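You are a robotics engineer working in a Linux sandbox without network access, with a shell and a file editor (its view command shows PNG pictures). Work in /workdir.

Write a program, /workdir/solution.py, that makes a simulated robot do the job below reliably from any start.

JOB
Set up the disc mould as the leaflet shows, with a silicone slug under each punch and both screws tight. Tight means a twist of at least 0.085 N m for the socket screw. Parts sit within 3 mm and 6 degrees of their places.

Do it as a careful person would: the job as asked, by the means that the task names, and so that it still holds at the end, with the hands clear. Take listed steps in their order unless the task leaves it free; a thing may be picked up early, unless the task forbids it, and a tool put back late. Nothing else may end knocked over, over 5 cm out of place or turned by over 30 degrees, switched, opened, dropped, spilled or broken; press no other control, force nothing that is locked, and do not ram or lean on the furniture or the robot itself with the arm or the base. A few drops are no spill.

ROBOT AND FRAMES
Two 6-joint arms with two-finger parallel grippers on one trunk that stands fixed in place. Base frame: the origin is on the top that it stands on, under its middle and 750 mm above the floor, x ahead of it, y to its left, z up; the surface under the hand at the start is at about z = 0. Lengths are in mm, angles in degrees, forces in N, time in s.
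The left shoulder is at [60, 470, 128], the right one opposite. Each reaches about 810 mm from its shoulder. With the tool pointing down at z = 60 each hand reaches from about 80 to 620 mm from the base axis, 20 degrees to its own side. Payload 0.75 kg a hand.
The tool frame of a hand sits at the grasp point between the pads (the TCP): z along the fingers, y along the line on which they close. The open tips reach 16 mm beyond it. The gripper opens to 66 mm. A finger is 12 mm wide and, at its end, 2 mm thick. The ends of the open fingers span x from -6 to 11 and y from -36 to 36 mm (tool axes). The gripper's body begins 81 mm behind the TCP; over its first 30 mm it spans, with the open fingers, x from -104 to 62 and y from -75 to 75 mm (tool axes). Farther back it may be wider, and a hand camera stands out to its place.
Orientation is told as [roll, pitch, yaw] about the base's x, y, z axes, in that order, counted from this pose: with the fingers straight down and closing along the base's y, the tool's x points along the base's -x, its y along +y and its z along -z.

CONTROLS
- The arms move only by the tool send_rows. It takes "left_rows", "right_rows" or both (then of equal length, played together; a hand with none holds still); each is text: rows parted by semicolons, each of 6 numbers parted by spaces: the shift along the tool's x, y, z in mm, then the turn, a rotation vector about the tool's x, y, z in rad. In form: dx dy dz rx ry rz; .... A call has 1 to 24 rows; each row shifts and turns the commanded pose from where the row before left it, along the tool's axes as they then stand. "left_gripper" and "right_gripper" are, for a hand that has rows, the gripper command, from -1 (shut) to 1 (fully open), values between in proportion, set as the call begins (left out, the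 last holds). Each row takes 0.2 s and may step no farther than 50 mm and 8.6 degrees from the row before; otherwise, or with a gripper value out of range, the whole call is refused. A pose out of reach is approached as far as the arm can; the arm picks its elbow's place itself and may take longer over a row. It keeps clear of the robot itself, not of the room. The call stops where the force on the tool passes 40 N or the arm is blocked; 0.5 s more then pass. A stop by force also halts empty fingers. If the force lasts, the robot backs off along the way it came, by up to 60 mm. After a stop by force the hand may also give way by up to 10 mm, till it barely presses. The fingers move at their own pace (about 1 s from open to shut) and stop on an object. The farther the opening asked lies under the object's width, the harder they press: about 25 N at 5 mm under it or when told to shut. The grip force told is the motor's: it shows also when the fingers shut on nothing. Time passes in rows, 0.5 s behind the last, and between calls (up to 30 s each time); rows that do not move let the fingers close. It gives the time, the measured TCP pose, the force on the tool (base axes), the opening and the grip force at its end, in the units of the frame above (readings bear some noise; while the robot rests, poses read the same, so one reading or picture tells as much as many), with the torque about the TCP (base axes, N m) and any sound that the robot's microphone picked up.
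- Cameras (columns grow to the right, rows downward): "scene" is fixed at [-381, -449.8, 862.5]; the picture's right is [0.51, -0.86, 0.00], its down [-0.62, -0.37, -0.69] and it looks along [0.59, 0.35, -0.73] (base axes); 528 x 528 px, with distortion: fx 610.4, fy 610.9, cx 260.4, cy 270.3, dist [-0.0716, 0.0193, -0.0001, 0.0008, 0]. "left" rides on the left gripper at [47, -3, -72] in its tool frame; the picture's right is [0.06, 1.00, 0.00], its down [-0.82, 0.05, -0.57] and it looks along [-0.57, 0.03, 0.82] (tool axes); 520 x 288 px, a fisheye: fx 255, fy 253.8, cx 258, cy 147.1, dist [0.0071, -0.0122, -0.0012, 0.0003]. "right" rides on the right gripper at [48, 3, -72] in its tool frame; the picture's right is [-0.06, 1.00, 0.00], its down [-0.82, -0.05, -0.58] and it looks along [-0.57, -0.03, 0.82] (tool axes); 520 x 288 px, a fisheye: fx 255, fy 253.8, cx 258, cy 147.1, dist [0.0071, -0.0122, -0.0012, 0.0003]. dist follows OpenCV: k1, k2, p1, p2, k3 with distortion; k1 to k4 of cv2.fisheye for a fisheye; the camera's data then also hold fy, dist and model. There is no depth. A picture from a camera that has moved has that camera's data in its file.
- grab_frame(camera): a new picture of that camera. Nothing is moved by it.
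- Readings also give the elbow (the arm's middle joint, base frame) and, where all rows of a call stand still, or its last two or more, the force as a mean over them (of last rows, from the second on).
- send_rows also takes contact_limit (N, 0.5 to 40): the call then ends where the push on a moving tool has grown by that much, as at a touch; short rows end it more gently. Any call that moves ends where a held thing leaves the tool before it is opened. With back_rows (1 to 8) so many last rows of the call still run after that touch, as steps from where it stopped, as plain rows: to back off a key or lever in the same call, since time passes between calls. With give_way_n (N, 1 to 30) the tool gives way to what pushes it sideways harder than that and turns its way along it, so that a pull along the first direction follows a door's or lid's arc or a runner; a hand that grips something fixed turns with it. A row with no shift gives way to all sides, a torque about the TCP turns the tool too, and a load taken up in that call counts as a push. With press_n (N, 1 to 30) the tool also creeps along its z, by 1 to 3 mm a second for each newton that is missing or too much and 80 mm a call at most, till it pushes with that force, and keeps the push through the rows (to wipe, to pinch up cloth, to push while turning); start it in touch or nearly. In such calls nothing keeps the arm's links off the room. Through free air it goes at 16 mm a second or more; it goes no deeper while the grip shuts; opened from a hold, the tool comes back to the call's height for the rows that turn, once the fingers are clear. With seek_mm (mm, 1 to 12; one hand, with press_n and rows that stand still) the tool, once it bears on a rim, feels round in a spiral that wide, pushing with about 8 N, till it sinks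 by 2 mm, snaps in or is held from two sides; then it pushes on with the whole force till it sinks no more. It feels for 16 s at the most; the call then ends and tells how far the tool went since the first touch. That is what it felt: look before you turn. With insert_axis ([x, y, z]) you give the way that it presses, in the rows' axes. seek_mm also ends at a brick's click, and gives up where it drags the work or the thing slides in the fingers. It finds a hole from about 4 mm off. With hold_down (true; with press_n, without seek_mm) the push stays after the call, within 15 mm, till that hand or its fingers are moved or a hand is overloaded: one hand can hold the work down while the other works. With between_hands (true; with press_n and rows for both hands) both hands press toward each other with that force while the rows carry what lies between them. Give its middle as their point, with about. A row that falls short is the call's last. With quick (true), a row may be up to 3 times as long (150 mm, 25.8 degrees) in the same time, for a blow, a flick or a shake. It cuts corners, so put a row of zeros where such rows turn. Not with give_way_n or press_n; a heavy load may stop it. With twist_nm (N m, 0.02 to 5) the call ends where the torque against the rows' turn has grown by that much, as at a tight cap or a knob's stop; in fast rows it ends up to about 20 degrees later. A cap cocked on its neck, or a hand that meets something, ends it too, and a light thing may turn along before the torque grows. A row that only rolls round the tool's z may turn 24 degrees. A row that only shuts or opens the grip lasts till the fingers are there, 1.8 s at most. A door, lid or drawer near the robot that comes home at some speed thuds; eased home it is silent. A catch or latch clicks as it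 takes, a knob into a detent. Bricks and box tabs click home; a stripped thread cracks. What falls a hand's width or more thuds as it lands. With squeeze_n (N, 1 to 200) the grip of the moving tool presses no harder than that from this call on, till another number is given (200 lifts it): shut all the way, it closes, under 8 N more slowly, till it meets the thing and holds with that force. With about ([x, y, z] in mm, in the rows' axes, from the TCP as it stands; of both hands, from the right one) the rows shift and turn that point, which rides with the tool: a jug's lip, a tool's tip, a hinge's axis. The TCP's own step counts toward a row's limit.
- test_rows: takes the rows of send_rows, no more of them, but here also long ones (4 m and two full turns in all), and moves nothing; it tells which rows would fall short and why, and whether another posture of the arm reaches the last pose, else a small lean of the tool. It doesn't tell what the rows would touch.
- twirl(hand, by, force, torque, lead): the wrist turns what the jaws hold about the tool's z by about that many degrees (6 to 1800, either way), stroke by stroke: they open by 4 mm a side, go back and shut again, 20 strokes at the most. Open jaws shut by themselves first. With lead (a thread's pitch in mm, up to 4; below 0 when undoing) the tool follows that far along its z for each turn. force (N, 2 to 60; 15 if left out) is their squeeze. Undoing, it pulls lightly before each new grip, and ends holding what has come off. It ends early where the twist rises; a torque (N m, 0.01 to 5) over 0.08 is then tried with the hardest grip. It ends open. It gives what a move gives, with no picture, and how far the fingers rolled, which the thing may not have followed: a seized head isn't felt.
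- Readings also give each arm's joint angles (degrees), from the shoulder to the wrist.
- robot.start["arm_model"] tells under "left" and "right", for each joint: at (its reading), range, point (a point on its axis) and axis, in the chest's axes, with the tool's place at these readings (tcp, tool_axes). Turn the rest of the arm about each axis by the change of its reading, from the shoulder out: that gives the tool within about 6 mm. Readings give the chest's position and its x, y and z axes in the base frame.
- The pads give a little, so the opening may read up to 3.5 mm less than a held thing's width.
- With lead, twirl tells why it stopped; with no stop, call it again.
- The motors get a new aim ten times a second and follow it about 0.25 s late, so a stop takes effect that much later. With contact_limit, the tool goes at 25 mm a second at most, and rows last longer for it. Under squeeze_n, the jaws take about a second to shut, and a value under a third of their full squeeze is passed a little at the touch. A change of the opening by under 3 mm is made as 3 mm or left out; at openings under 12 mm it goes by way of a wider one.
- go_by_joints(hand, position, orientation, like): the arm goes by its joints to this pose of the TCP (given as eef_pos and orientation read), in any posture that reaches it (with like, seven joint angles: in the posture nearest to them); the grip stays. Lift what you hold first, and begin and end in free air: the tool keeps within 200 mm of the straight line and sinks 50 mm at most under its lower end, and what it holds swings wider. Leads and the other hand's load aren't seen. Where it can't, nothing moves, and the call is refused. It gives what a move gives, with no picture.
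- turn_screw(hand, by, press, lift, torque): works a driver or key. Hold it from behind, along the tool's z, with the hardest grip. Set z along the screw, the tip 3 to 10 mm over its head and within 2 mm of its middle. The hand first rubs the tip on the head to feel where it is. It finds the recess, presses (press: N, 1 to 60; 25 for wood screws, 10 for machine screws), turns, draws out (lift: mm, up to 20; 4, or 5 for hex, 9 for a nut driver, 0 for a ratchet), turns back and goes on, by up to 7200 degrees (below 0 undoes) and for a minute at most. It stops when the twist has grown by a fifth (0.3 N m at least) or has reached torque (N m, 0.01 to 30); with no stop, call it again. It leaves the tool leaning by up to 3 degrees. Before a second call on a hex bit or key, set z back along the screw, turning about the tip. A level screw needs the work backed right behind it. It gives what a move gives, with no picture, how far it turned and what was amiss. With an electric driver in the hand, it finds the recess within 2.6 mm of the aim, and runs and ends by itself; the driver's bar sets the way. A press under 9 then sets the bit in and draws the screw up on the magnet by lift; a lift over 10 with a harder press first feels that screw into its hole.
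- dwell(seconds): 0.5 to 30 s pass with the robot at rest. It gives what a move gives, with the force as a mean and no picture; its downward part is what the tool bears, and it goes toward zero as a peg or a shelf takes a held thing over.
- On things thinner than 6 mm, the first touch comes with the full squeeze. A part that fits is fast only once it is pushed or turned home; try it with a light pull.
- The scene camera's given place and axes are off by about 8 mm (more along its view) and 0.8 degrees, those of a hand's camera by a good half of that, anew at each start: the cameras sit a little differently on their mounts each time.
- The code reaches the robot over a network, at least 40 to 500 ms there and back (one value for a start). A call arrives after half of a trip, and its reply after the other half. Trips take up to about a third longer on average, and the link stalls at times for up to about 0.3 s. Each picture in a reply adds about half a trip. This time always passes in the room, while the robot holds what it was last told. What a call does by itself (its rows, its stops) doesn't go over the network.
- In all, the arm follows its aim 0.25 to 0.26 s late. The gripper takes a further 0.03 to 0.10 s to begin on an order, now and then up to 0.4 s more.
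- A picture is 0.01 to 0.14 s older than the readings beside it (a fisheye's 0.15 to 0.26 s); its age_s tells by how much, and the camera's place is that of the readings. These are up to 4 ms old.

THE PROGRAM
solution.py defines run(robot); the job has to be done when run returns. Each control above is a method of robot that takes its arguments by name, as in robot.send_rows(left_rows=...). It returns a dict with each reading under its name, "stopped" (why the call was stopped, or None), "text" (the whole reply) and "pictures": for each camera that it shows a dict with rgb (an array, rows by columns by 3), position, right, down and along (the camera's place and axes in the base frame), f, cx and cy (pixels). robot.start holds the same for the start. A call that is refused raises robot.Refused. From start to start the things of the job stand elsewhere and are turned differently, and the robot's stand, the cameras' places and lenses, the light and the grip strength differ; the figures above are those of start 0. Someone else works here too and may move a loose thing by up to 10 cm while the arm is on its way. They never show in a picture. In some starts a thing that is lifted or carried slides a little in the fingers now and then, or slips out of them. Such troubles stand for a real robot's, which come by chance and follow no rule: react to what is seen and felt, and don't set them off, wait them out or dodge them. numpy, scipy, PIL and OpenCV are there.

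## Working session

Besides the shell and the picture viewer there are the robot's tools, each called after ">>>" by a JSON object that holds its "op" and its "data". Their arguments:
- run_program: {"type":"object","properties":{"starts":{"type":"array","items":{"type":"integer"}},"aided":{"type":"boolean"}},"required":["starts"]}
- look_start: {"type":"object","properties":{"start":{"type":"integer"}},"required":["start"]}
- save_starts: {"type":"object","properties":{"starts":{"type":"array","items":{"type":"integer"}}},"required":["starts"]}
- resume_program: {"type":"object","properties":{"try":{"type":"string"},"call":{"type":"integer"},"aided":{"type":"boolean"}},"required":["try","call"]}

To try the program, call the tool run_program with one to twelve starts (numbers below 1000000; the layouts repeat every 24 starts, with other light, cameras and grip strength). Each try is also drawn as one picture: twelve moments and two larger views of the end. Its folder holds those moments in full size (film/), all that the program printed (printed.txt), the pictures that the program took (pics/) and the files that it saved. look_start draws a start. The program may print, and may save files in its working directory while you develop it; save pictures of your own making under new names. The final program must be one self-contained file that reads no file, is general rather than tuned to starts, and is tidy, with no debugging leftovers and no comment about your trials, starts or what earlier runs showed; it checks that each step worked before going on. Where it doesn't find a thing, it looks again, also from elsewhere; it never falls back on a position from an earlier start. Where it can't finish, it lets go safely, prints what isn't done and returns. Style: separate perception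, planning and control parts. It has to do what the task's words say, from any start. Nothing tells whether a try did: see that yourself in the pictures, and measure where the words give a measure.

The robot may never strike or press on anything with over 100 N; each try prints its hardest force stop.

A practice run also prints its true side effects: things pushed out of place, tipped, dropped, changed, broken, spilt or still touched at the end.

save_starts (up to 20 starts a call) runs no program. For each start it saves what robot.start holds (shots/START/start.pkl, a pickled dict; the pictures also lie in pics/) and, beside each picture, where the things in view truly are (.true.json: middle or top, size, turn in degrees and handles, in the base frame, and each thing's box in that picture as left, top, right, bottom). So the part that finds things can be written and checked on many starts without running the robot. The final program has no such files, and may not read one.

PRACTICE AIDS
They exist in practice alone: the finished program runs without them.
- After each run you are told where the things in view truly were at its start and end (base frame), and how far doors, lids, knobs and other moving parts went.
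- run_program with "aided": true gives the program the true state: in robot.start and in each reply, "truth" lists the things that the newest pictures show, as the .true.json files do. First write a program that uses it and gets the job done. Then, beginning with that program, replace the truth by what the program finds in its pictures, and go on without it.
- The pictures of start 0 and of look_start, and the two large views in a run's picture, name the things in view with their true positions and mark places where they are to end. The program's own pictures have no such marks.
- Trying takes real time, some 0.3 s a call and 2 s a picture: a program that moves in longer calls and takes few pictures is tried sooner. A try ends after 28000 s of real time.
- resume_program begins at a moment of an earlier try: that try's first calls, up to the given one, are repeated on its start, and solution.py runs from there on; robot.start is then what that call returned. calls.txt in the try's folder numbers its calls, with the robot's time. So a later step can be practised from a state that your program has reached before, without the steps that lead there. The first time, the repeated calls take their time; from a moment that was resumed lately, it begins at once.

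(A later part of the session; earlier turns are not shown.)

```bash
cd /workdir; cat src/60_fitter.py
```

```text
# ======================================================================================================
# Control: going about, and looking round
# ======================================================================================================

class Hands:
    """Both hands. One is at work while the other is parked."""

    def __init__(self, robot, bench):
        self.bench = bench
        self.of = {side: Hand(robot, side, bench.calibration) for side in SIDES}
        self.at_work = None

    @property
    def carrier(self):
        """The hand that holds a part, if one does."""
        return next((hand for hand in self.of.values() if hand.held), None)

    def use(self, side):
        """The hand of this side, with the other one out of its way."""
        if self.at_work and self.at_work.side != side:
            self.park()
        self.at_work = self.of[side]
        return self.at_work

    def space(self, obstacles):
        return Space(self.at_work.side, [*self.bench.things(), *obstacles], self.at_work.opening, self.at_work.held)

    def travel(self, tool, obstacles=()):
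        hand = self.at_work
        path = self.space(obstacles).path(hand.arm.joints(hand.tool), hand.arm.joints(tool))
        hand.swing(*[hand.calibration.joints(hand.side, hand.arm.tool(joints)) for joints in path])

    def park(self, obstacles=()):
        if self.at_work:
            self.travel(self.at_work.arm.tool(PARK), obstacles)
            self.at_work = None

    def withdraw(self):
        """Backs the hand at work away from a trouble, and notes where it has lost a part."""
        hand = self.at_work
        if hand is None:
            return
        hand.relax()
        if hand.held and hand.opening < 2:
            hand.held, self.bench.missed_at = None, carry(hand.tool, PINCH)
        if not hand.held and hand.squeeze > 5:
            hand.set_opening(hand.opening + 14)
        hand.rise(np.clip(150 - hand.tool[2, 3], 0, 45))

    def free(self, tools, least_gap, obstacles=()):
        """Those of these poses at which the hand at work has room."""
        return [tool for tool, gap in zip(tools, self.space(obstacles).postures(tools)[1]) if gap > least_gap]

    def pictures_from(self, tools, obstacles=()):
        for tool in tools:
            self.travel(tool, obstacles)
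            yield self.at_work.look()

    def open_hand(self, side):
        """The hand of this side, with its fingers out of its camera's way."""
        hand = self.use(side)
        if hand.opening < WIDEST_OPENING - 6:
            self.travel(hand.arm.tool(NEAR_VIEW + WAIST * np.clip(hand.joints[0], 20, 90)))
            hand.set_opening(WIDEST_OPENING)
        return hand

    def look_over(self, side, shift=0.0):
        """Pictures of all the bench that one hand can see."""
        arm = self.open_hand(side).arm
        return list(self.pictures_from(self.free([arm.tool(joints + WAIST * shift) for joints in SURVEY[side]], 22)))

    def look_at(self, place, side=None):
        """Pictures of a place from near by; with the nearer hand, unless one is named."""
        hand = self.open_hand(side or ("left" if place[1] > 0 else "right"))
        free = (next(iter(self.free(tools, 22)), None) for tools in views_of(hand.arm, place))
        return list(self.pictures_from([tool for tool in free if tool is not None][:4]))


def mount_of(start, side):
    """The camera's pose on the gripper as the robot tells it."""
    data = start["pictures"][side]
    axes = Rotation.from_matrix(np.c_[data["right"], data["down"], data["along"]]).as_matrix()
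    return inv(read_pose(start, side)) @ pose(data["position"], axes)


class Scout:
    """Takes the hand cameras round until the bench's things are known."""

    def __init__(self, hands, start):
        self.hands, self.bench, self.start = hands, hands.bench, start

    def calibrate(self):
        """Finds the cameras' mounts and the bolster. Returns the pictures that it took, for each side."""
        hands, calibration, pictures = self.hands, self.bench.calibration, {}
        calibration.sightings.clear()
        calibration.mounts.clear()
        for side in SIDES:
            pictures[side] = hands.look_over(side)
            calibration.set_mount(side, *fit_mount(pictures[side], mount_of(self.start, side)))
            for picture in pictures[side]:
                picture.mask_fingers(calibration.mount(side))
        for shift in (8, -8, None):
            if self.bench.find_mould(pictures["left"] + pictures["right"]):
                return pictures
            for side in SIDES if shift else ():
                pictures[side] += hands.look_over(side, shift)
        raise Trouble("the bolster is not in sight")

    def survey(self):
        """Calibrates the arms and finds everything."""
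        bench = self.bench
        for hand in self.hands.of.values():
            if hand is not self.hands.at_work:
                hand.swing(PARK)
        pictures = self.calibrate()
        bench.find_rack(pictures["right"])
        bench.find_leaflet(pictures["left"] + pictures["right"])
        for side in SIDES[::-1]:
            close = self.hands.look_at(bench.mould.place, side)
            bench.learn_from(bench.mould, close + pictures[side])
            pictures[side] += close
        if bench.rack:
            bench.learn_from(bench.rack, pictures["right"])
        for shape in (RETAINER, PRESS_PLATE):
            bench.find_spares(shape, 1, pictures["left"])
            for plate in bench.spares(shape):
                bench.learn_from(plate, pictures["left"])
        bench.find_leaflet(pictures["left"] + pictures["right"])
        bench.find_key(pictures["right"])
        for shape in (INSERT, PUNCH, SLUG):
            bench.find_spares(shape, len(POCKETS), pictures[HANDLING[shape].side])

    def provide(self, shape, count):
        """Looks for parts of a shape while fewer than so many are known: where one was last missed, then all over."""
        bench, (first, second) = self.bench, sides_for(shape)

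        def lacking():
            return len(bench.spares(shape)) < count

        def examine(place):
            pictures = self.hands.look_at(place)
            if shape in RACKED:
                bench.find_in_rack(shape, pictures)
            if lacking():
                bench.find_near(shape, place, pictures)

        missed_at, bench.missed_at = bench.missed_at, None
        if lacking() and missed_at is not None:
            examine(missed_at)
        for side, shift in ((first, 0), (second, 0), (first, 9)):
            if not lacking():
                return
            pictures = self.hands.look_over(side, shift)
            if shape in RACKED:
                bench.find_in_rack(shape, pictures)
            else:
                bench.find_spares(shape, count, pictures, least_support=0.2)
            for suspect in bench.suspects(shape, pictures)[:2] if lacking() and pictures else ():
                if lacking():
                    examine(suspect)
        if not bench.spares(shape):
            raise Absent(f"no {shape.name} is in sight")

    def search_mould(self):
        """Looks for the mould with an empty hand, while the other keeps what it holds."""
        sides = [side for side, hand in self.hands.of.items() if not hand.held]
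        looks = (self.hands.look_over(side, shift) for shift in (0, 9) for side in sides)
        if not any(map(self.bench.find_mould_again, looks)):
            raise MouldMoved("the mould is not in sight")

    def pictures_over(self, point, obstacle):
        """Yields close pictures of a point of the mould, by the hand at work if that has room there."""
        hands = self.hands
        for side in sorted(SIDES, key=lambda side: hands.of[side] is not hands.at_work):
            tools = hands.free(views_over(hands.use(side).arm, point), 6, [obstacle])
            yield from hands.pictures_from(tools, [obstacle])
            if len(tools) > 1:
                return

    def inspect(self, seat, felt):
        """Looks into a seat. Returns whether its part is home, and else the part, if it sits there high or cocked.

        That the hand has just felt the part go home counts as much as one picture.
        """
        bench, member = self.bench, Thing(seat.shape, seat.at(seat.home))
        highest = Thing(seat.shape, bench.mould.pose @ seat.at(seat.home if felt else seat.rim))
        top = carry(bench.mould.pose, (*seat.place, max(seat.home + seat.shape.height, seat.rim)))
        votes, sightings = int(felt), []
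        for picture in itertools.chain([self.hands.at_work.look()] if felt else [], self.pictures_over(top, highest)):
            mould = bench.see_mould_with(picture, member)
            if mould is not None:
                sightings.append((picture, mould))
                votes += bench.judge(picture, mould, member, felt)
            if votes > 1:
                return True, None
        if not sightings and not felt:
            raise MouldMoved("the mould is not where it was")
        seen = bench.see_cocked(sightings, member, seat.rim - seat.home + 3)
        if seen is None:
            return votes > 0, None
        home = norm(seen[:3, 3] - member.place) < 3 and tilt_of(seen) < 6
        return home, None if home else Thing(seat.shape, sightings[-1][1] @ seen)

    def measure(self, seat):
        """The pose, in the mould's frame, of the plate on top: the median of views of the bolster's free end."""
        bench, plate = self.bench, Thing(seat.shape, seat.at(seat.home))
        self.hands.open_hand("left" if bench.mould.pose[1, 0] > 0 else "right")
        end = carry(bench.mould.pose, (*THERMOMETER_HOLE, seat.home - 10))
        pictures = self.pictures_over(end, Thing(seat.shape, bench.mould.pose @ plate.pose))
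        poses = [seen for seen in (bench.see_play(picture, plate) for picture in pictures) if seen is not None]
        return sorted(poses, key=lambda seen: norm(seen[:3, 3] - plate.place))[len(poses) // 2] if poses else None


# ======================================================================================================
# Control: taking, setting in, tightening
# ======================================================================================================

class Fitter:
    """Handles the parts."""

    # Where the foot is aimed, from the hole as seen, at one attempt after another.
    AIMS = ((0, 0), (0, 0), *ring(0, 0, 0, 1.2, 4)[0][:, :2], (0, 0), *ring(0, 0, 0, 2.2, 6)[0][:, :2])
    SNUG_TWIST, TIGHT_TWIST = 0.06, 0.085

    def __init__(self, hands):
        self.hands, self.bench = hands, hands.bench
        self.failed_grasps = []
        self.was_at_seat = False
        self.random = np.random.default_rng(0)

    def take(self, seat, parts, look=True):
        """Takes one of these parts for a seat and lifts it."""
        self.grip(seat, parts, look)
        self.hands.at_work.rise(LIFT)

    def grip(self, seat, parts, look=True):
        """Shuts the fingers on one of these parts. Returns the pose at which it was seen."""
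        bench, shape = self.bench, seat.shape
        grasp = Route(bench, seat, self.failed_grasps).grasp(parts)
        self.failed_grasps.append(grasp)
        hand, part, width = self.hands.use(grasp.side), grasp.part, grasp.grip.width
        seen, over = bench.pose_of(part), overhang(shape, inv(grasp.grip.tool))
        look = look and not grasp.is_blind(bench)
        note(' take', shape.name, grasp.side, grasp.grip.lean, grasp.spin, width, grasp.opening, 'look' * look, seen[:3, 3], round(tilt_of(seen)))  #DEV
        hand.set_opening(grasp.opening)
        self.hands.travel(drawn_back(grasp.tool(seen), over + HOVER))
        if look:
            seen = bench.see_spare(hand.look(), part)
        if look and seen is not None:
            hand.slide(drawn_back(grasp.tool(seen), over + 6))
            seen = bench.see_spare(hand.look(), part, seen)
        if seen is None:
            bench.refute(part)
            raise Absent(f"the {shape.name} is not where it was")
        tool, frame = grasp.tool(seen), grasp.frame(seen)
        hand.slide(tool, 6)
        if all(hand.home_in(carry(tool, PINCH)) > tolerance for tolerance in (3.0, 3.5)):
            raise Trouble(f"the fingers do not get to the {shape.name}")
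        hand.set_opening(0)
        note('  shut', hand.opening, hand.squeeze, carry(hand.tool, PINCH) - carry(tool, PINCH))  #DEV
        if not hand.grips(width):
            bench.refute(part)
            raise Absent(f"the fingers have missed the {shape.name}")
        bench.forget(part)
        self.failed_grasps.remove(grasp)
        in_hand = shifted(inv(tool) @ frame, (carry(inv(hand.tool) @ tool, PINCH) - PINCH) * (1, 0, 1))
        hand.held = Held(shape, in_hand, width)
        return seen

    def see_held(self, picture):
        hand = self.hands.at_work
        if hand.opening < 2:
            raise Trouble(f"the {hand.held.shape.name} has slipped out")
        if self.bench.see_held(picture, hand.held) < 0.35 or not hand.grips(hand.held.width):
            raise Askew(f"the {hand.held.shape.name} lies askew in the hand")

    def see_hole(self, seat, guess=None):
        """Looks at the held part and at the mould. Returns the mould's pose as it suits this seat, or the guess."""
        bench, hand = self.bench, self.hands.at_work
        picture = hand.look()
        self.see_held(picture)
        blockers = [hand.held.seen_from(bench.calibration.mount(hand.side))]
        seen = bench.see_holder(picture, bench.mould, blockers, guess)
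        if seen is None:
            return guess
        hole = seat.at(seat.rim)[:3, 3]
        rim = carry(seen, hole)
        for member in bench.mould.members:
            if seat.opens_in(member):
                fit = bench.see_member(picture, seen, member, blockers)
                note('  target %.2f %.2f' % (fit.score, fit.seen), carry(fit.pose @ inv(member.pose), hole) - hole)  #DEV
                rim = carry(seen @ fit.pose @ inv(member.pose), hole)
        level = upright(seen)
        return shifted(level, rim - carry(level, hole))

    def beside(self, tool):
        """A pose next to this one, which shows what the held part hides."""
        options = [shifted(tool, tool[:3, 1] * shift) for shift in (-52, 52)]
        return options[np.argmax(self.hands.space(()).postures(options)[1])]

    def find_hole(self, seat, over):
        """The mould's pose, seen from the tool's pose over a seat or, where that shows too little, from beside it."""
        first = self.beside(over) if isinstance(seat.shape, Block) else over
        self.was_at_seat = True
        for tool in (first, *self.hands.free([self.beside(shifted(over, UP * HOVER))], 5)):
            self.hands.travel(tool)
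            mould = self.see_hole(seat)
            if mould is not None:
                return mould
        raise MouldMoved("the mould is not where it was")

    def bring_in(self, seat):
        """Carries the held part to its seat and feels it into the hole. Returns the probe and the mould's pose."""
        bench, hand = self.bench, self.hands.use(self.hands.carrier.side)
        picture, held = hand.look(), hand.held
        self.see_held(picture)
        if isinstance(seat.shape, Block) and bench.is_overturned(picture, held):
            raise Overturned(f"the {seat.shape.name} is upside down")
        planned = held.pose
        cost, spin = plan_seating(bench, hand.side, seat, planned, held.width, short=1.4)
        if not np.isfinite(cost):
            raise Askew(f"this grasp of the {seat.shape.name} does not suit its seat")

        def part_over(mould, gap):
            if tilt_of(inv(planned) @ held.pose) > 10:
                raise Trouble(f"the {seat.shape.name} has turned in the fingers")
            return mould @ seat.at(seat.rim + gap) @ flat_pose(0, 0, spin)

        mould = self.find_hole(seat, part_over(bench.mould.pose, HOVER) @ inv(held.pose))
        over = part_over(mould, HOVER) @ inv(held.pose)
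        if norm(pose_gap(over, hand.tool)[:3]) > HOVER:
            hand.slide(over)
        probe = Probe(hand)
        for aim in self.AIMS:
            hand.slide(part_over(mould, 10) @ inv(held.pose), 8)
            mould = self.see_hole(seat, mould)
            note('  peck', aim, pose_gap(probe.pose, part_over(mould, 0)) * DEG)  #DEV
            if abs(probe.height - mould[2, 3] - seat.rim - 10) > 5 or tilt_of(probe.pose) > 1.2:
                hand.slide(part_over(mould, 10) @ inv(held.pose), 8)
            if probe.enter(shifted(part_over(mould, 0), (*aim, 0))):
                return probe, mould
            probe.back_off()
        raise Askew(f"the {seat.shape.name} does not go in")

    def set_in(self, seat):
        """Sets the held part into its seat and lets go. Tells whether it was felt to go home."""
        probe, mould = self.bring_in(seat)
        bottom = carry(mould, (*seat.place, seat.home + seat.fall))
        tolerance, aim = 3.5 if seat.shape is SCREW else 1.5, bottom[2] - {PUNCH: 6, SCREW: 4}.get(seat.shape, 2)
        probe.sink(aim)
        for radius in (2.0, 4.0, 4.0):
            if probe.height > bottom[2] + tolerance:
                probe.wiggle(radius, 1.0 if isinstance(seat.shape, Block) else 4.0)
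                probe.sink(aim)
        if seat.shape is PILLAR and probe.height > bottom[2] + tolerance + 0.5:
            probe.work_in(bottom[2] + 0.5)
        for _ in range(2):
            if probe.height > bottom[2] + (1.2 if seat.shape is SCREW else 4.0):
                probe.centre(bottom)
                probe.sink(aim)
        note('  sunk to %.1f' % (probe.height - mould[2, 3]))  #DEV
        if seat.shape is PUNCH and probe.height < bottom[2] - 4.5:
            raise NoSlug("there is no slug under the punch")
        if seat.shape is SCREW and probe.height < bottom[2] - 2.3:
            raise Askew("the screw has given way in the fingers")
        felt = probe.height < bottom[2] + tolerance + 1 and probe.hand.grips(probe.held.width)
        if seat.shape is PRESS_PLATE and felt:
            probe.centre(bottom)
        self.let_go()
        return felt

    def shift(self, seat, lying):
        """Moves a plate, which lies at this pose of the mould's frame, to the middle of its seat."""
        seen = self.grip(seat, [Thing(seat.shape, self.bench.mould.pose @ lying)])
        Probe(self.hands.at_work).centre((seen @ inv(lying) @ seat.at(seat.home))[:3, 3])
        self.let_go()

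    def let_go(self):
        hand, held = self.hands.at_work, self.hands.at_work.held
        hand.relax()
        hand.set_opening(held.width + HANDLING[held.shape].slack)
        hand.held = None
        hand.rise(overhang(held.shape, held.pose) + HOVER)

    def put_down(self, seat):
        """Puts the held part, which is meant for this seat, on a free place of the bench."""
        hand = self.hands.use(self.hands.carrier.side)
        rest = Route(self.bench, seat).rest(hand.side, hand.held)
        note(' put down', rest[:3, 3], round(tilt_of(rest)), round(lean_of(hand.held.pose)))  #DEV
        self.hands.travel(shifted(rest, UP * (HOVER + 8)) @ inv(hand.held.pose))
        hand.slide(shifted(rest, UP * 9) @ inv(hand.held.pose), 8)
        probe = Probe(hand)
        probe.sink(rest[2, 3] - 3)
        self.bench.loose.append(Thing(hand.held.shape, on_bench(hand.held.shape, probe.pose)))
        self.let_go()

    def turn_over(self):
        """Passes a plate that is held upside down to the other hand, which takes it from its far face."""
        hands = self.hands
        giver = hands.use(hands.carrier.side)
        taker = hands.of[OTHER_SIDE[giver.side]]
        offer, tool_plate, grip = plan_handover(self.bench, giver.side, giver.held)
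        note(' handover', giver.side, carry(offer, PINCH), round(180 - tilt_of(offer)), grip.lean, grip.tool[:3, 3])  #DEV
        hands.travel(offer)
        plate = Thing(giver.held.shape, giver.tool @ tool_plate)
        try:
            hands.at_work = taker
            self.take_offered(plate, grip)
            giver.held = None
        finally:
            hands.at_work = giver if taker.held else taker
            hands.at_work.set_opening(WIDEST_OPENING)
            hands.at_work.slide(drawn_back(hands.at_work.tool, STAND_OFF), 8)
            hands.park([plate])
            hands.at_work = hands.carrier

    def take_offered(self, plate, grip):
        """Shuts the fingers on a plate that the other hand holds out."""
        hand = self.hands.at_work
        hand.set_opening(WIDEST_OPENING)
        self.hands.travel(drawn_back(plate.pose @ grip.tool, STAND_OFF), [plate])
        for back in (22, 0):
            seen = self.bench.see_offered(hand.look(), plate)
            if seen is None:
                raise Trouble(f"the {plate.shape.name} is not where it is held out")
            plate.pose = seen
            hand.slide(drawn_back(seen @ grip.tool, back), 6)
        miss = hand.home_in(carry(seen @ grip.tool, PINCH))
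        note('  taker', miss, step_of(inv(seen @ grip.tool) @ hand.tool) * DEG)  #DEV
        if miss > 3.5:
            raise Trouble(f"the fingers do not get to the {plate.shape.name}")
        hand.set_opening(0)
        if not hand.grips(grip.width):
            raise Trouble(f"the fingers have missed the {plate.shape.name}")
        hand.held = grip.held(plate.shape)

    def shove(self, part):
        """Pushes a part that lies too near to a wall for any grasp toward open ground, to be found anew there."""
        bench = self.bench
        try:
            side, first, last = plan_shove(bench, part, self.random)
        except Trouble:
            bench.refute(part)
            raise
        hand = self.hands.use(side)
        note(' shove', part.shape.name, side, part.middle, carry(first, PINCH), carry(last, PINCH), round(180 - tilt_of(first)))  #DEV
        hand.set_opening(LOOKING_OPENING)
        self.hands.travel(drawn_back(first, LIFT + 10))
        seen = bench.see_spare(hand.look(), part)
        error = 0 * UP if seen is None else (Thing(part.shape, seen).middle - part.middle) * (1, 1, 0)
        bench.lose(part)
        hand.set_opening(0)
        hand.slide(shifted(first, error), 6)
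        hand.slide(shifted(last, error), 3)
        hand.rise(LIFT)

    def see_screw(self, screw):
        """Where the foot of a screw is that stands in the mould. Its known height rises if it is seen to be higher."""
        picture = self.hands.at_work.look()
        mould = self.bench.see_holder(picture, self.bench.mould)
        if mould is None:
            raise MouldMoved("the mould is not where it was")
        mould = self.bench.see_bolster(picture, mould)
        fit = self.bench.see_member(picture, mould, screw, rise=4.0, tilt=0.4)
        note('  screw %.2f %.2f' % (fit.score, fit.seen), fit.pose[:3, 3] - screw.place, screw.place[2], true_of(Seat(SCREW, screw.place[:2], 0, 0), self.bench))  #DEV
        if fit.score < 0.55:
            return carry(mould, screw.place)
        if fit.pose[2, 3] > screw.place[2] + 1.7:
            screw.place[2] = fit.pose[2, 3]
        return carry(mould, (*fit.pose[:2, 3], screw.place[2]))

    def come_to_screw(self, screw):
        """Brings the better hand over a screw, ready to turn it."""
        mould = self.bench.mould.pose
        side, first, last = plan_strokes(self.bench.things(without=screw), carry(mould, (*screw.place[:2], SCREW_HOME)))
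        hand = self.hands.use(side)
        note(' turn', side, first, last)  #DEV
        hand.set_opening(TURNING_OPENING + 6)
        self.hands.travel(turning_pose(carry(mould, screw.place) + UP * HOVER, first))
        return Turner(hand, self.see_screw(screw), first, last)

    def look_again(self, turner, screw):
        turner.hand.slide(shifted(turner.start, UP * 15), 8)
        turner.foot = self.see_screw(screw)

    def run_down(self, turner, screw, height):
        """Turns a screw until it is seen to be down to a height."""
        for _ in range(4):
            for _ in range(min(int(np.ceil((screw.place[2] - height) / turner.advance)), 5)):
                turner.stroke(Turner.QUICK)
                drop = min(turner.advance, screw.place[2] - SCREW_HOME)
                screw.place[2] -= drop
                turner.foot = turner.foot - UP * drop
            self.look_again(turner, screw)
            if screw.place[2] < height + 0.05:
                return
        raise Trouble("the screw does not go down")

    def start_screw(self, screw):
        turner = self.come_to_screw(screw)
        self.run_down(turner, screw, SCREW_HOME + 3.5)
        turner.hand.rise(HOVER)

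    def tighten(self, screw):
        """Runs a screw down and turns on while the fingers slip on its head. Tells whether it was felt to be tight.

        The screw creeps on under the slipping fingers, and the weaker their squeeze, the more strokes that takes.
        """
        turner = self.come_to_screw(screw)
        self.run_down(turner, screw, SCREW_HOME)
        turner.reaches(self.SNUG_TWIST, 5)
        for count in range(int(np.clip(1.4 * (37 - turner.squeeze), 6, 22))):
            if count % 5 == 0:
                self.look_again(turner, screw)
            turner.stroke(Turner.SLOW)
        tight = turner.reaches(self.TIGHT_TWIST, 4)
        self.look_again(turner, screw)
        if screw.place[2] > SCREW_HOME + 0.05:
            raise Trouble("the screw is not down")
        turner.hand.rise(HOVER)
        return tight
```

```bash
cd /workdir; cat src/26_bench.py
```

```text
# ======================================================================================================
# Perception: what lies where
# ======================================================================================================

HELD_SPREAD = spread((0.7, 0.3, 0.5), (0.8, 2.0, 1))
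SLID_SPREAD = spread((3.0, 0.5, 4.0), (2, 8, 3))
SLIDES = [step_pose((x, 0, z, 0, np.radians(pivot), 0))
          for x in (-4, 0, 4) for z in (-3, 0, 3, 7) for pivot in (-10, 0, 10)]


@dataclass(eq=False)
class Holder(Thing):
    """The mould or the rack, with what stands in it. Members are in its frame, and the first is its own body."""
    members: list

    @property
    def whole(self):
        return Stack(tuple(self.members))


@dataclass(eq=False)
class Held(Thing):
    """A thing in the tool's frame. Fits start from its anchor, so that their errors do not add up."""
    width: float

    def __post_init__(self):
        self.anchor = self.as_grasped = self.pose


def upright(matrix, level=None):
    return flat_pose(*matrix[:2, 3], yaw_of(matrix), matrix[2, 3] if level is None else level)


def within(picture, camera, thing):
    """The share of a thing's top that lies in the picture, and not too far off."""
    points = carry(inv(camera) @ thing.pose, thing.shape.face())
    return np.mean(picture.shows(picture.project(points)) & (norm(points, axis=1) < 420))


def shows_ring_in_bore(picture, camera_insert, radius, height):
    """How clearly a picture shows a ring that lies down in an insert's bore, from 0 to 1."""
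    eye, (points, tangents) = inv(camera_insert)[:3, 3], ring(0, 0, height, radius, 48)
    at_mouth = points + (eye - points) * (INSERT.height - height) / (eye[2] - height)
    seen = picture.shows(picture.project(carry(camera_insert, points)))
    seen &= norm(at_mouth[:, :2], axis=1) < INSERT.bore - 1
    if seen.sum() < 8:
        return 0.0
    pixels, normals = pixels_and_normals(picture, camera_insert, points[seen], tangents[seen])
    offsets, strength = picture.edges_across(pixels, normals, 3)
    return (strength * np.exp(-0.5 * offsets ** 2)).max(1).mean()


class Bench:
    """The things on the bench, as the pictures have shown them."""

    def __init__(self, calibration):
        self.calibration = calibration
        self.mould = self.rack = self.leaflet = None
        self.keys = []
        self.slots = [Thing(shape, pose((x, 0, z))) for shape, x, z in RACK_SLOTS]
        self.racked = [Thing(RACK, pose()), *self.slots]
        self.loose = []
        self.mirages = []
        self.searched = defaultdict(list)
        self.missed_at = None

    def things(self, without=None):
        """Everything that is known, in the base frame."""
        joined = [Thing(member.shape, holder.pose @ member.pose) for holder in (self.mould, self.rack) if holder
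                  for member in holder.members if without not in (holder, member)]
        return joined + [thing for thing in (*self.loose, self.leaflet) if thing and thing is not without]

    def blockers(self, camera, without=None):
        return [thing.seen_from(camera) for thing in (*self.things(without), *MAST)]

    def pose_of(self, part):
        return at_rest(part.shape, self.rack.pose @ part.pose if part in self.racked else part.pose)

    def spares(self, shape):
        return [part for part in self.loose + (self.racked if self.rack else []) if part.shape is shape]

    def is_on_mould(self, part):
        middle = carry(inv(self.mould.pose), [part.middle * (1, 1, 0)])
        return part in self.loose and BOLSTER.distance(middle)[0] < 5

    def forget(self, part):
        for known in (self.racked, self.loose):
            if part in known:
                known.remove(part)

    def lose(self, part):
        """Forgets a part, which is to be looked for near its last place."""
        self.missed_at = Thing(part.shape, self.pose_of(part)).middle
        self.forget(part)

    def refute(self, part):
        """Forgets a part that a close look has not borne out. What is refuted twice is not believed again."""
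        self.mirages.append(Thing(part.shape, self.pose_of(part)))
        self.lose(part)

    def is_mirage(self, thing):
        return sum(old.shape is thing.shape and old.fallen == thing.fallen and norm(old.middle - thing.middle) < 10
                   for old in self.mirages) > 1

    def fits_of(self, thing, pictures):
        """For each picture that should show a thing, its fit there."""
        pairs = []
        for picture in pictures:
            camera = self.calibration.camera(picture)
            if within(picture, camera, thing) > 0.4:
                blockers = self.blockers(camera, thing)
                fit = fit_resting(picture, camera, thing, spread((4, 4, 2), (0.6, 0.6, 2)), star(4, 3),
                                  COARSE[1:], blockers, thing.whole if isinstance(thing, Holder) else None)
                if not looks_like(picture, thing.shape, fit.pose, blockers):
                    fit.score = min(fit.score, 0.3)
                pairs += [(picture, fit)] * bool(fit.seen > 0.3)
        return pairs

    def candidates(self, shape, pictures, least_support=0.04):
        """Unknown things of one shape that stand on the mat, those that most pictures agree on first."""
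        found, others = [], [*self.things(), *MAST]
        for picture in pictures:
            camera = self.calibration.camera(picture)
            for fit in find_loose(picture, camera, shape, others):
                seen = on_bench(shape, camera @ fit.pose)
                found += ([Holder(RACK, seen @ flat_pose(0, 0, half), self.racked) for half in (0, 180)]
                          if shape is RACK else [Thing(shape, seen)])
        distinct = [a for k, a in enumerate(found) if not self.is_mirage(a)
                    and not any(norm(pose_gap(a.pose, b.pose) * (1, 1, 1, 9, 9, 9)) < 5 for b in found[:k])]
        support = {thing: sum(fit.seen ** 2 * (fit.score - 0.5) for _, fit in self.fits_of(thing, pictures))
                   for thing in distinct}
        ranked = []
        for thing in sorted(distinct, key=lambda thing: -support[thing]):
            apart = max(18, shape.height / 2)
            if support[thing] > least_support and all(norm(thing.middle - other.middle) > apart for other in ranked):
                ranked.append(thing)
        note('cands', shape.name, [(t.middle[:2].round().tolist(), round(tilt_of(t.pose)), round(yaw_of(t.pose)), round(float(support[t]), 2)) for t in ranked])  #DEV
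        return ranked

    def learn_from(self, thing, pictures):
        """Calibrates the arms on a flat thing."""
        for picture, fit in self.fits_of(thing, pictures):
            if fit.score > (0.6 if thing is self.rack else 0.75) and fit.seen > 0.45:
                self.calibration.add(picture, fit, thing)

    def find_mould(self, pictures):
        """Finds the bolster with arms that are not calibrated yet, and takes a first calibration from it."""
        sightings = [(picture, fit) for picture in pictures
                     for fit in find_loose(picture, self.calibration.camera(picture), BOLSTER, list(MAST), rough=True)]
        sightings.sort(key=lambda pair: -pair[1].seen * (pair[1].score - 0.65))
        mould, chosen = None, {}
        for picture, fit in sightings:
            seen = upright(self.calibration.camera(picture) @ fit.pose, 0.0)
            note('bolster', picture.side, '%.2f %.2f' % (fit.score, fit.seen), seen[:2, 3], round(yaw_of(seen)))  #DEV
            mould = mould or Holder(BOLSTER, seen, [Thing(BOLSTER, pose())])
            if abs(wrap(yaw_of(seen) - yaw_of(mould.pose))) < 15 and norm(seen[:3, 3] - mould.place) < 70:
                chosen.setdefault(picture.side, (picture, fit))
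        if len(chosen) < len(self.calibration.arms):
            return False
        self.mould = mould
        for picture, fit in chosen.values():
            self.calibration.add(picture, fit, mould)
        return True

    def find_mould_again(self, pictures):
        """Finds the mould, with all that is in it, by its uppermost plate."""
        plate = [member for member in self.mould.members if isinstance(member.shape, Block)][-1]
        best = (0.08, None)
        for picture in pictures:
            camera = self.calibration.camera(picture)
            for guess in Overhead(picture, camera, plate.place[2] + plate.shape.height, 2.5).matches(plate.shape, 2):
                for half in (0, 180):
                    mould = inv(camera) @ guess @ flat_pose(0, 0, half) @ inv(plate.pose)
                    fit = fit_shape(picture, self.mould.whole, mould, spread((4, 4, 2), (0.6, 0.6, 3)), COARSE[1:])
                    best = max(best, (fit.seen * (fit.score - 0.6), camera @ fit.pose), key=first_of)
        if best[1] is not None:
            self.mould.pose = upright(best[1], 0.0)
        return best[1] is not None

    def find_leaflet(self, pictures):
        self.leaflet = None
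        rims = [paper_rim(picture, self.calibration.camera(picture), self.things()) for picture in pictures]
        self.leaflet = fit_leaflet(np.vstack(rims))

    def find_rack(self, pictures):
        """Looks for the rack, unless the pictures bear out its known place or do not show that."""
        if self.rack is None or max((fit.score for _, fit in self.fits_of(self.rack, pictures)), default=1) < 0.55:
            self.rack = None
            self.rack = next(iter(self.candidates(RACK, pictures)), None)

    def find_in_rack(self, shape, pictures):
        """Looks into the rack's slots for this shape that are thought to be empty."""
        self.find_rack(pictures)
        for slot in self.slots:
            if self.rack and slot.shape is shape and slot not in self.racked:
                self.racked.append(slot)
                part = Thing(shape, self.pose_of(slot))
                seen = [self.see_spare(picture, slot) is not None for picture in pictures
                        if within(picture, self.calibration.camera(picture), part) > 0.9]
                if self.is_mirage(part) or sum(seen) <= len(seen) / 2:
                    self.racked.remove(slot)

    def find_spares(self, shape, count, pictures, **options):
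        """Makes up the known parts of a shape to this count, as far as the pictures show more."""
        missing = count - len(self.spares(shape))
        if missing > 0:
            self.loose += self.candidates(shape, pictures, **options)[:missing]

    def views(self, pictures, more=(), without=None):
        """Pictures as views of the base frame, in which the known things and some more are blockers."""
        cameras, more = [self.calibration.camera(picture) for picture in pictures], [*more, *ARM_FEET.values()]
        return [View(picture, camera, self.blockers(camera, without) + [thing.seen_from(camera) for thing in more])
                for picture, camera in zip(pictures, cameras)]

    def suspects(self, shape, pictures):
        """Places at which a part of this shape may have come to rest, those that were searched least often first."""
        views = self.views(pictures, self.keys)
        middle = np.mean([view.camera[:3, 3] for view in views], axis=0)
        found = [find_pillar(views, middle, 330)] if shape is PILLAR else []
        places = [thing.middle for thing in found + self.candidates(shape, pictures, 0.2) if thing]
        places += Search(views, shape, [*self.things(), *MAST, *self.keys, *ARM_FEET.values()]).places(
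            np.maximum(middle[:2] - 330, BENCH_LOW), np.minimum(middle[:2] + 330, BENCH_HIGH), 8)
        note('suspects', shape.name, np.round(places).tolist())  #DEV
        return sorted(places, key=lambda place: sum(norm((place - old)[:2]) < 45 for old in self.searched[shape]))

    def find_near(self, shape, place, pictures):
        """Looks for an unknown part of this shape, in any pose, in close pictures of a place."""
        self.searched[shape].append(place)
        if len(pictures) < 2:
            return
        keys = self.keys if shape is SCREW else []
        views = self.views(pictures, keys)
        part = find_pillar(views, place, 130) if shape is PILLAR else None
        if part is None or self.is_mirage(part):
            part = find_astray(views, shape, place, [*self.things(), *MAST, *keys])
        note('near', shape.name, place.round(), len(pictures), part and (part.middle, round(tilt_of(part.pose))))  #DEV
        if part and not self.is_mirage(part):
            self.loose.append(part)

    def find_key(self, pictures):
        self.keys = [Thing(KEY_ROOM, stand.pose) for stand in self.candidates(KEY_STAND, pictures)[:1]]

    def see_holder(self, picture, holder, blockers=(), guess=None):
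        """The pose at which a picture shows the mould or the rack; None if it is not near its place.

        Its known place follows if it has been pushed.
        """
        camera = self.calibration.camera(picture)
        guess = inv(camera) @ (holder.pose if guess is None else guess)
        fit = fit_around(picture, holder.whole, guess, spread((2, 2, 2.5), (0.35, 0.35, 0.5)),
                         [pose(UP * z) for z in (0, -3, 3)], COARSE[2:], blockers)
        if fit.score < 0.6 and fit.seen > 0.12:
            fit = fit_around(picture, holder.whole, guess, spread((5, 5, 2.5), (0.35, 0.35, 2.5)),
                             star(7), COARSE, blockers)
        note('  group %s %.2f %.2f' % (holder.shape.name, fit.score, fit.seen), step_of(inv(guess) @ fit.pose) * DEG)  #DEV
        if fit.score < 0.55 or fit.seen < (0.05 if fit.score > 0.7 else 0.12):
            return None
        seen = camera @ fit.pose
        if norm(pose_gap(seen, holder.pose) * (1, 1, 0, 0, 0, 80)) > 2.5:
            holder.pose = upright(seen, 0.0)
        return seen

    def see_bolster(self, picture, mould):
        """Refines the mould's pose by the bolster's edges alone, since what lies on it has play."""
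        camera = self.calibration.camera(picture)
        guess = inv(camera) @ mould
        others = [Thing(member.shape, guess @ member.pose) for member in self.mould.members[1:]]
        fit = fit_shape(picture, BOLSTER, guess, spread(1.5, (0.3, 0.3, 1)), FINE[1:], others)
        note('  bolster %.2f %d' % (fit.score, fit.points), step_of(inv(guess) @ fit.pose) * DEG)  #DEV
        return camera @ fit.pose if fit.score > 0.55 else mould

    def see_member(self, picture, mould, member, blockers=(), rise=0.0, tilt=0.05):
        """The fit, in the mould's frame, of a part in it. It may stand higher by up to rise, and tilt so much."""
        camera_mould = inv(self.calibration.camera(picture)) @ mould
        others = [*blockers, *(Thing(m.shape, camera_mould @ m.pose) for m in self.mould.members if m is not member)]
        aside = max(0.4, 0.3 * tilt)
        covariance = spread((aside, aside, 0.2 + rise / 3), (tilt, tilt, 0.5))
        axes = ring(0, 0, 0, np.radians(1.8 * tilt), 5)[0] if tilt > 1 else ()
        leans = [pose()] + [pose(rotation=turn(axis)) for axis in axes]
        offsets = [pose(UP * z) @ lean for z in np.arange(0, rise + 1, 3) for lean in leans]
        fit = fit_around(picture, member.shape, camera_mould @ member.pose, covariance, offsets, FINE[1:], others)
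        if rise and not has_its_colour(picture, member.shape, fit.pose, others):
            fit.score = min(fit.score, 0.3)
        fit.pose = inv(camera_mould) @ fit.pose
        return fit

    def see_cocked(self, sightings, member, rise):
        """The pose, in the mould's frame, of a part that may sit high or cocked; None unless the pictures agree on one.

        Sightings are pictures with the mould's pose in each.
        """
        cameras = [inv(mould) @ self.calibration.camera(picture) for picture, mould in sightings]
        views = [View(picture, camera, [other.seen_from(camera) for other in self.mould.members])
                 for (picture, _), camera in zip(sightings, cameras)]
        guesses = [self.see_member(picture, mould, member, rise=rise, tilt=5.0) for picture, mould in sightings]
        fits = [fit_views(views, member.shape, guess.pose, spread(1.5, 4)) for guess in guesses if guess.score > 0.65]
        note('  cocked', [(round(float(f.score), 2), round(float(f.seen), 2), (pose_gap(f.pose, member.pose) * DEG).round(1).tolist()) for f in guesses + fits])  #DEV
        best = max(fits, key=lambda fit: fit.score, default=Fit(member.pose))
        return best.pose if best.score > (0.68 if member.shape is SLUG else 0.52) and best.seen > 0.4 else None

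    def see_play(self, picture, plate):
        """The pose, in the mould's frame, of the plate on top of it; None unless it and the bolster are seen."""
        guess = inv(self.calibration.camera(picture)) @ self.mould.pose @ plate.pose
        top = fit_around(picture, replace(plate.shape, aloft=True), guess, spread((3, 3, 2.5), (0.2, 0.2, 1)),
                         star(3.5), COARSE[2:])
        under = top.pose @ inv(plate.pose)
        blockers = [Thing(member.shape, under @ member.pose) for member in (plate, *self.mould.members[1:])]
        base = fit_around(picture, BOLSTER, under, spread((3, 3, 0.3), (0.05, 0.05, 1)), star(3), FINE, blockers)
        note('  play %.2f %.2f %.2f %d' % (top.score, top.seen, base.score, base.points), pose_gap(inv(base.pose) @ top.pose, plate.pose) * DEG, true_play())  #DEV
        return inv(base.pose) @ top.pose if min(top.score, base.score) > 0.7 and base.points > 20 else None

    def see_slug(self, picture, mould, slug):
        """Above zero if a picture shows a slug's top down in its insert, below zero if it shows the bare bottom."""
        insert = min((m for m in self.mould.members if m.shape is INSERT), key=lambda m: norm(m.place - slug.place))
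        camera_insert = inv(self.calibration.camera(picture)) @ mould @ self.see_member(picture, mould, insert).pose
        eye = inv(camera_insert)[:3, 3] - UP * INSERT.height
        if norm(eye[:2]) > 0.5 * eye[2]:
            return 0.0
        return (shows_ring_in_bore(picture, camera_insert, SLUG_TOP_RADIUS, BORE_BOTTOM + SLUG_THICKNESS)
                - shows_ring_in_bore(picture, camera_insert, INSERT.bore, BORE_BOTTOM))

    def see_mould_with(self, picture, member):
        """The mould's pose in a picture, whether this part is in it or not; None if it is not near its place."""
        filled = self.see_holder(picture, Holder(BOLSTER, self.mould.pose, self.mould.members + [member]))
        return self.see_holder(picture, self.mould) if filled is None else filled

    def judge(self, picture, mould, member, expected):
        """1 if a picture shows a part at home in the mould, -1 if it shows that it is not, and else 0."""
        if member.shape is SLUG:
            evidence = self.see_slug(picture, mould, member)
            note('  judge slug %.2f' % evidence)  #DEV
            return int(evidence > 0.1) - int(evidence < -0.15)
        fit = self.see_member(picture, mould, member, rise=5.0, tilt=2.0 if member.shape is THERMOMETER else 0.5)
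        off = abs(fit.pose[2, 3] - member.place[2])
        note('  judge %.2f %.2f' % (fit.score, fit.seen), pose_gap(fit.pose, member.pose) * DEG)  #DEV
        if fit.seen < 0.25:
            return 0
        return int(fit.score > (0.55 if expected else 0.68) and off < 3) - int(fit.score < 0.52 or off > 4)

    def see_spare(self, picture, part, guess=None):
        """Where a picture shows a part that is still to be set in; None if it is not near its place or the guess."""
        camera, reach = self.calibration.camera(picture), 6.0 if guess is None else 2.0
        if guess is None and part in self.racked:
            rack = self.see_holder(picture, self.rack)
            if rack is not None:
                guess, reach = at_rest(part.shape, rack @ part.pose), 2.0
        thing = Thing(part.shape, self.pose_of(part) if guess is None else guess)
        if thing.shape is PILLAR and thing.middle[2] < 1.5 * PILLAR.radius:
            return follow_pillar(self.views([picture], without=part), thing)
        blockers, flat = self.blockers(camera, part), isinstance(part.shape, Block)
        fit = fit_resting(picture, camera, thing, spread((reach, reach, 2 if flat else 0.3), (0.3, 0.3, 3)),
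                          star(reach), COARSE if reach > 3 else FINE, blockers)
        note('  spare %s %.2f %.2f' % (part.shape.name, fit.score, fit.seen), pose_gap(camera @ fit.pose, thing.pose) * DEG)  #DEV
        coloured = any(test(picture, part.shape, fit.pose, blockers) for test in (has_its_colour, is_not_mat))
        return at_rest(part.shape, camera @ fit.pose) if fit.score > 0.5 and coloured else None

    def see_offered(self, picture, plate):
        """Where a picture shows a plate that the other hand holds out; None if it is not near its place."""
        camera = self.calibration.camera(picture)
        fit = fit_around(picture, plate.shape, inv(camera) @ plate.pose, spread(7, 2), star(8), COARSE)
        note('  offered %.2f %.2f' % (fit.score, fit.seen), step_of(inv(plate.pose) @ camera @ fit.pose) * DEG)  #DEV
        return camera @ fit.pose if fit.score > 0.65 and fit.seen > 0.3 else None

    def is_overturned(self, picture, held):
        """Whether a held plate shows its holes mirrored."""
        guess = inv(self.calibration.mount(picture.side)) @ held.pose
        plain, mirrored = (fit_shape(picture, shape, guess, spread(1, 0.5)).support
                           for shape in (held.shape, held.shape.mirrored()))
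        note('  face %.0f %.0f' % (plain, mirrored))  #DEV
        return mirrored > plain + 6

    def see_held(self, picture, held):
        """Updates a held part's pose in the tool's frame. Returns the fit's score.

        A part slides out of the fingers far more readily than into them, so it takes less to believe that, or that
        it has not slid after all. A pose that matches well only by hiding most of its edges counts for less.
        """
        mount = self.calibration.mount(picture.side)
        guess, pinch = inv(mount) @ held.anchor, inv(held.anchor) @ pose(PINCH)

        def merit(slid):
            outward = step_of(inv(guess @ pinch) @ slid.pose @ pinch)[2] > 2.2
            likely = outward or norm(pose_gap(mount @ slid.pose, held.as_grasped)[:3]) < 1.5
            shown = min(1.25 * slid.points / max(fit.points, 1), 1)
            return slid.score * shown - (0.35 if not likely else 0.2 if held.shape is SLUG else 0.08)

        fit = fit_shape(picture, held.shape, guess, spread_in(pinch, HELD_SPREAD), FINE[1:])
        slid = max((fit_shape(picture, held.shape, guess, spread_in(pinch, SLID_SPREAD),
                              start=guess @ pinch @ slide @ inv(pinch)) for slide in SLIDES), key=merit)
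        note('  held %.2f %.2f' % (fit.score, fit.seen), step_of(inv(pinch) @ inv(guess) @ fit.pose @ pinch) * DEG, 'slid %.2f' % slid.score, step_of(inv(pinch) @ inv(guess) @ slid.pose @ pinch) * DEG, picture.opening, 'ADOPT' * int(merit(slid) > fit.score))  #DEV
        if merit(slid) > fit.score:
            fit, held.anchor = slid, mount @ slid.pose
        held.pose = mount @ fit.pose
        return fit.score
```

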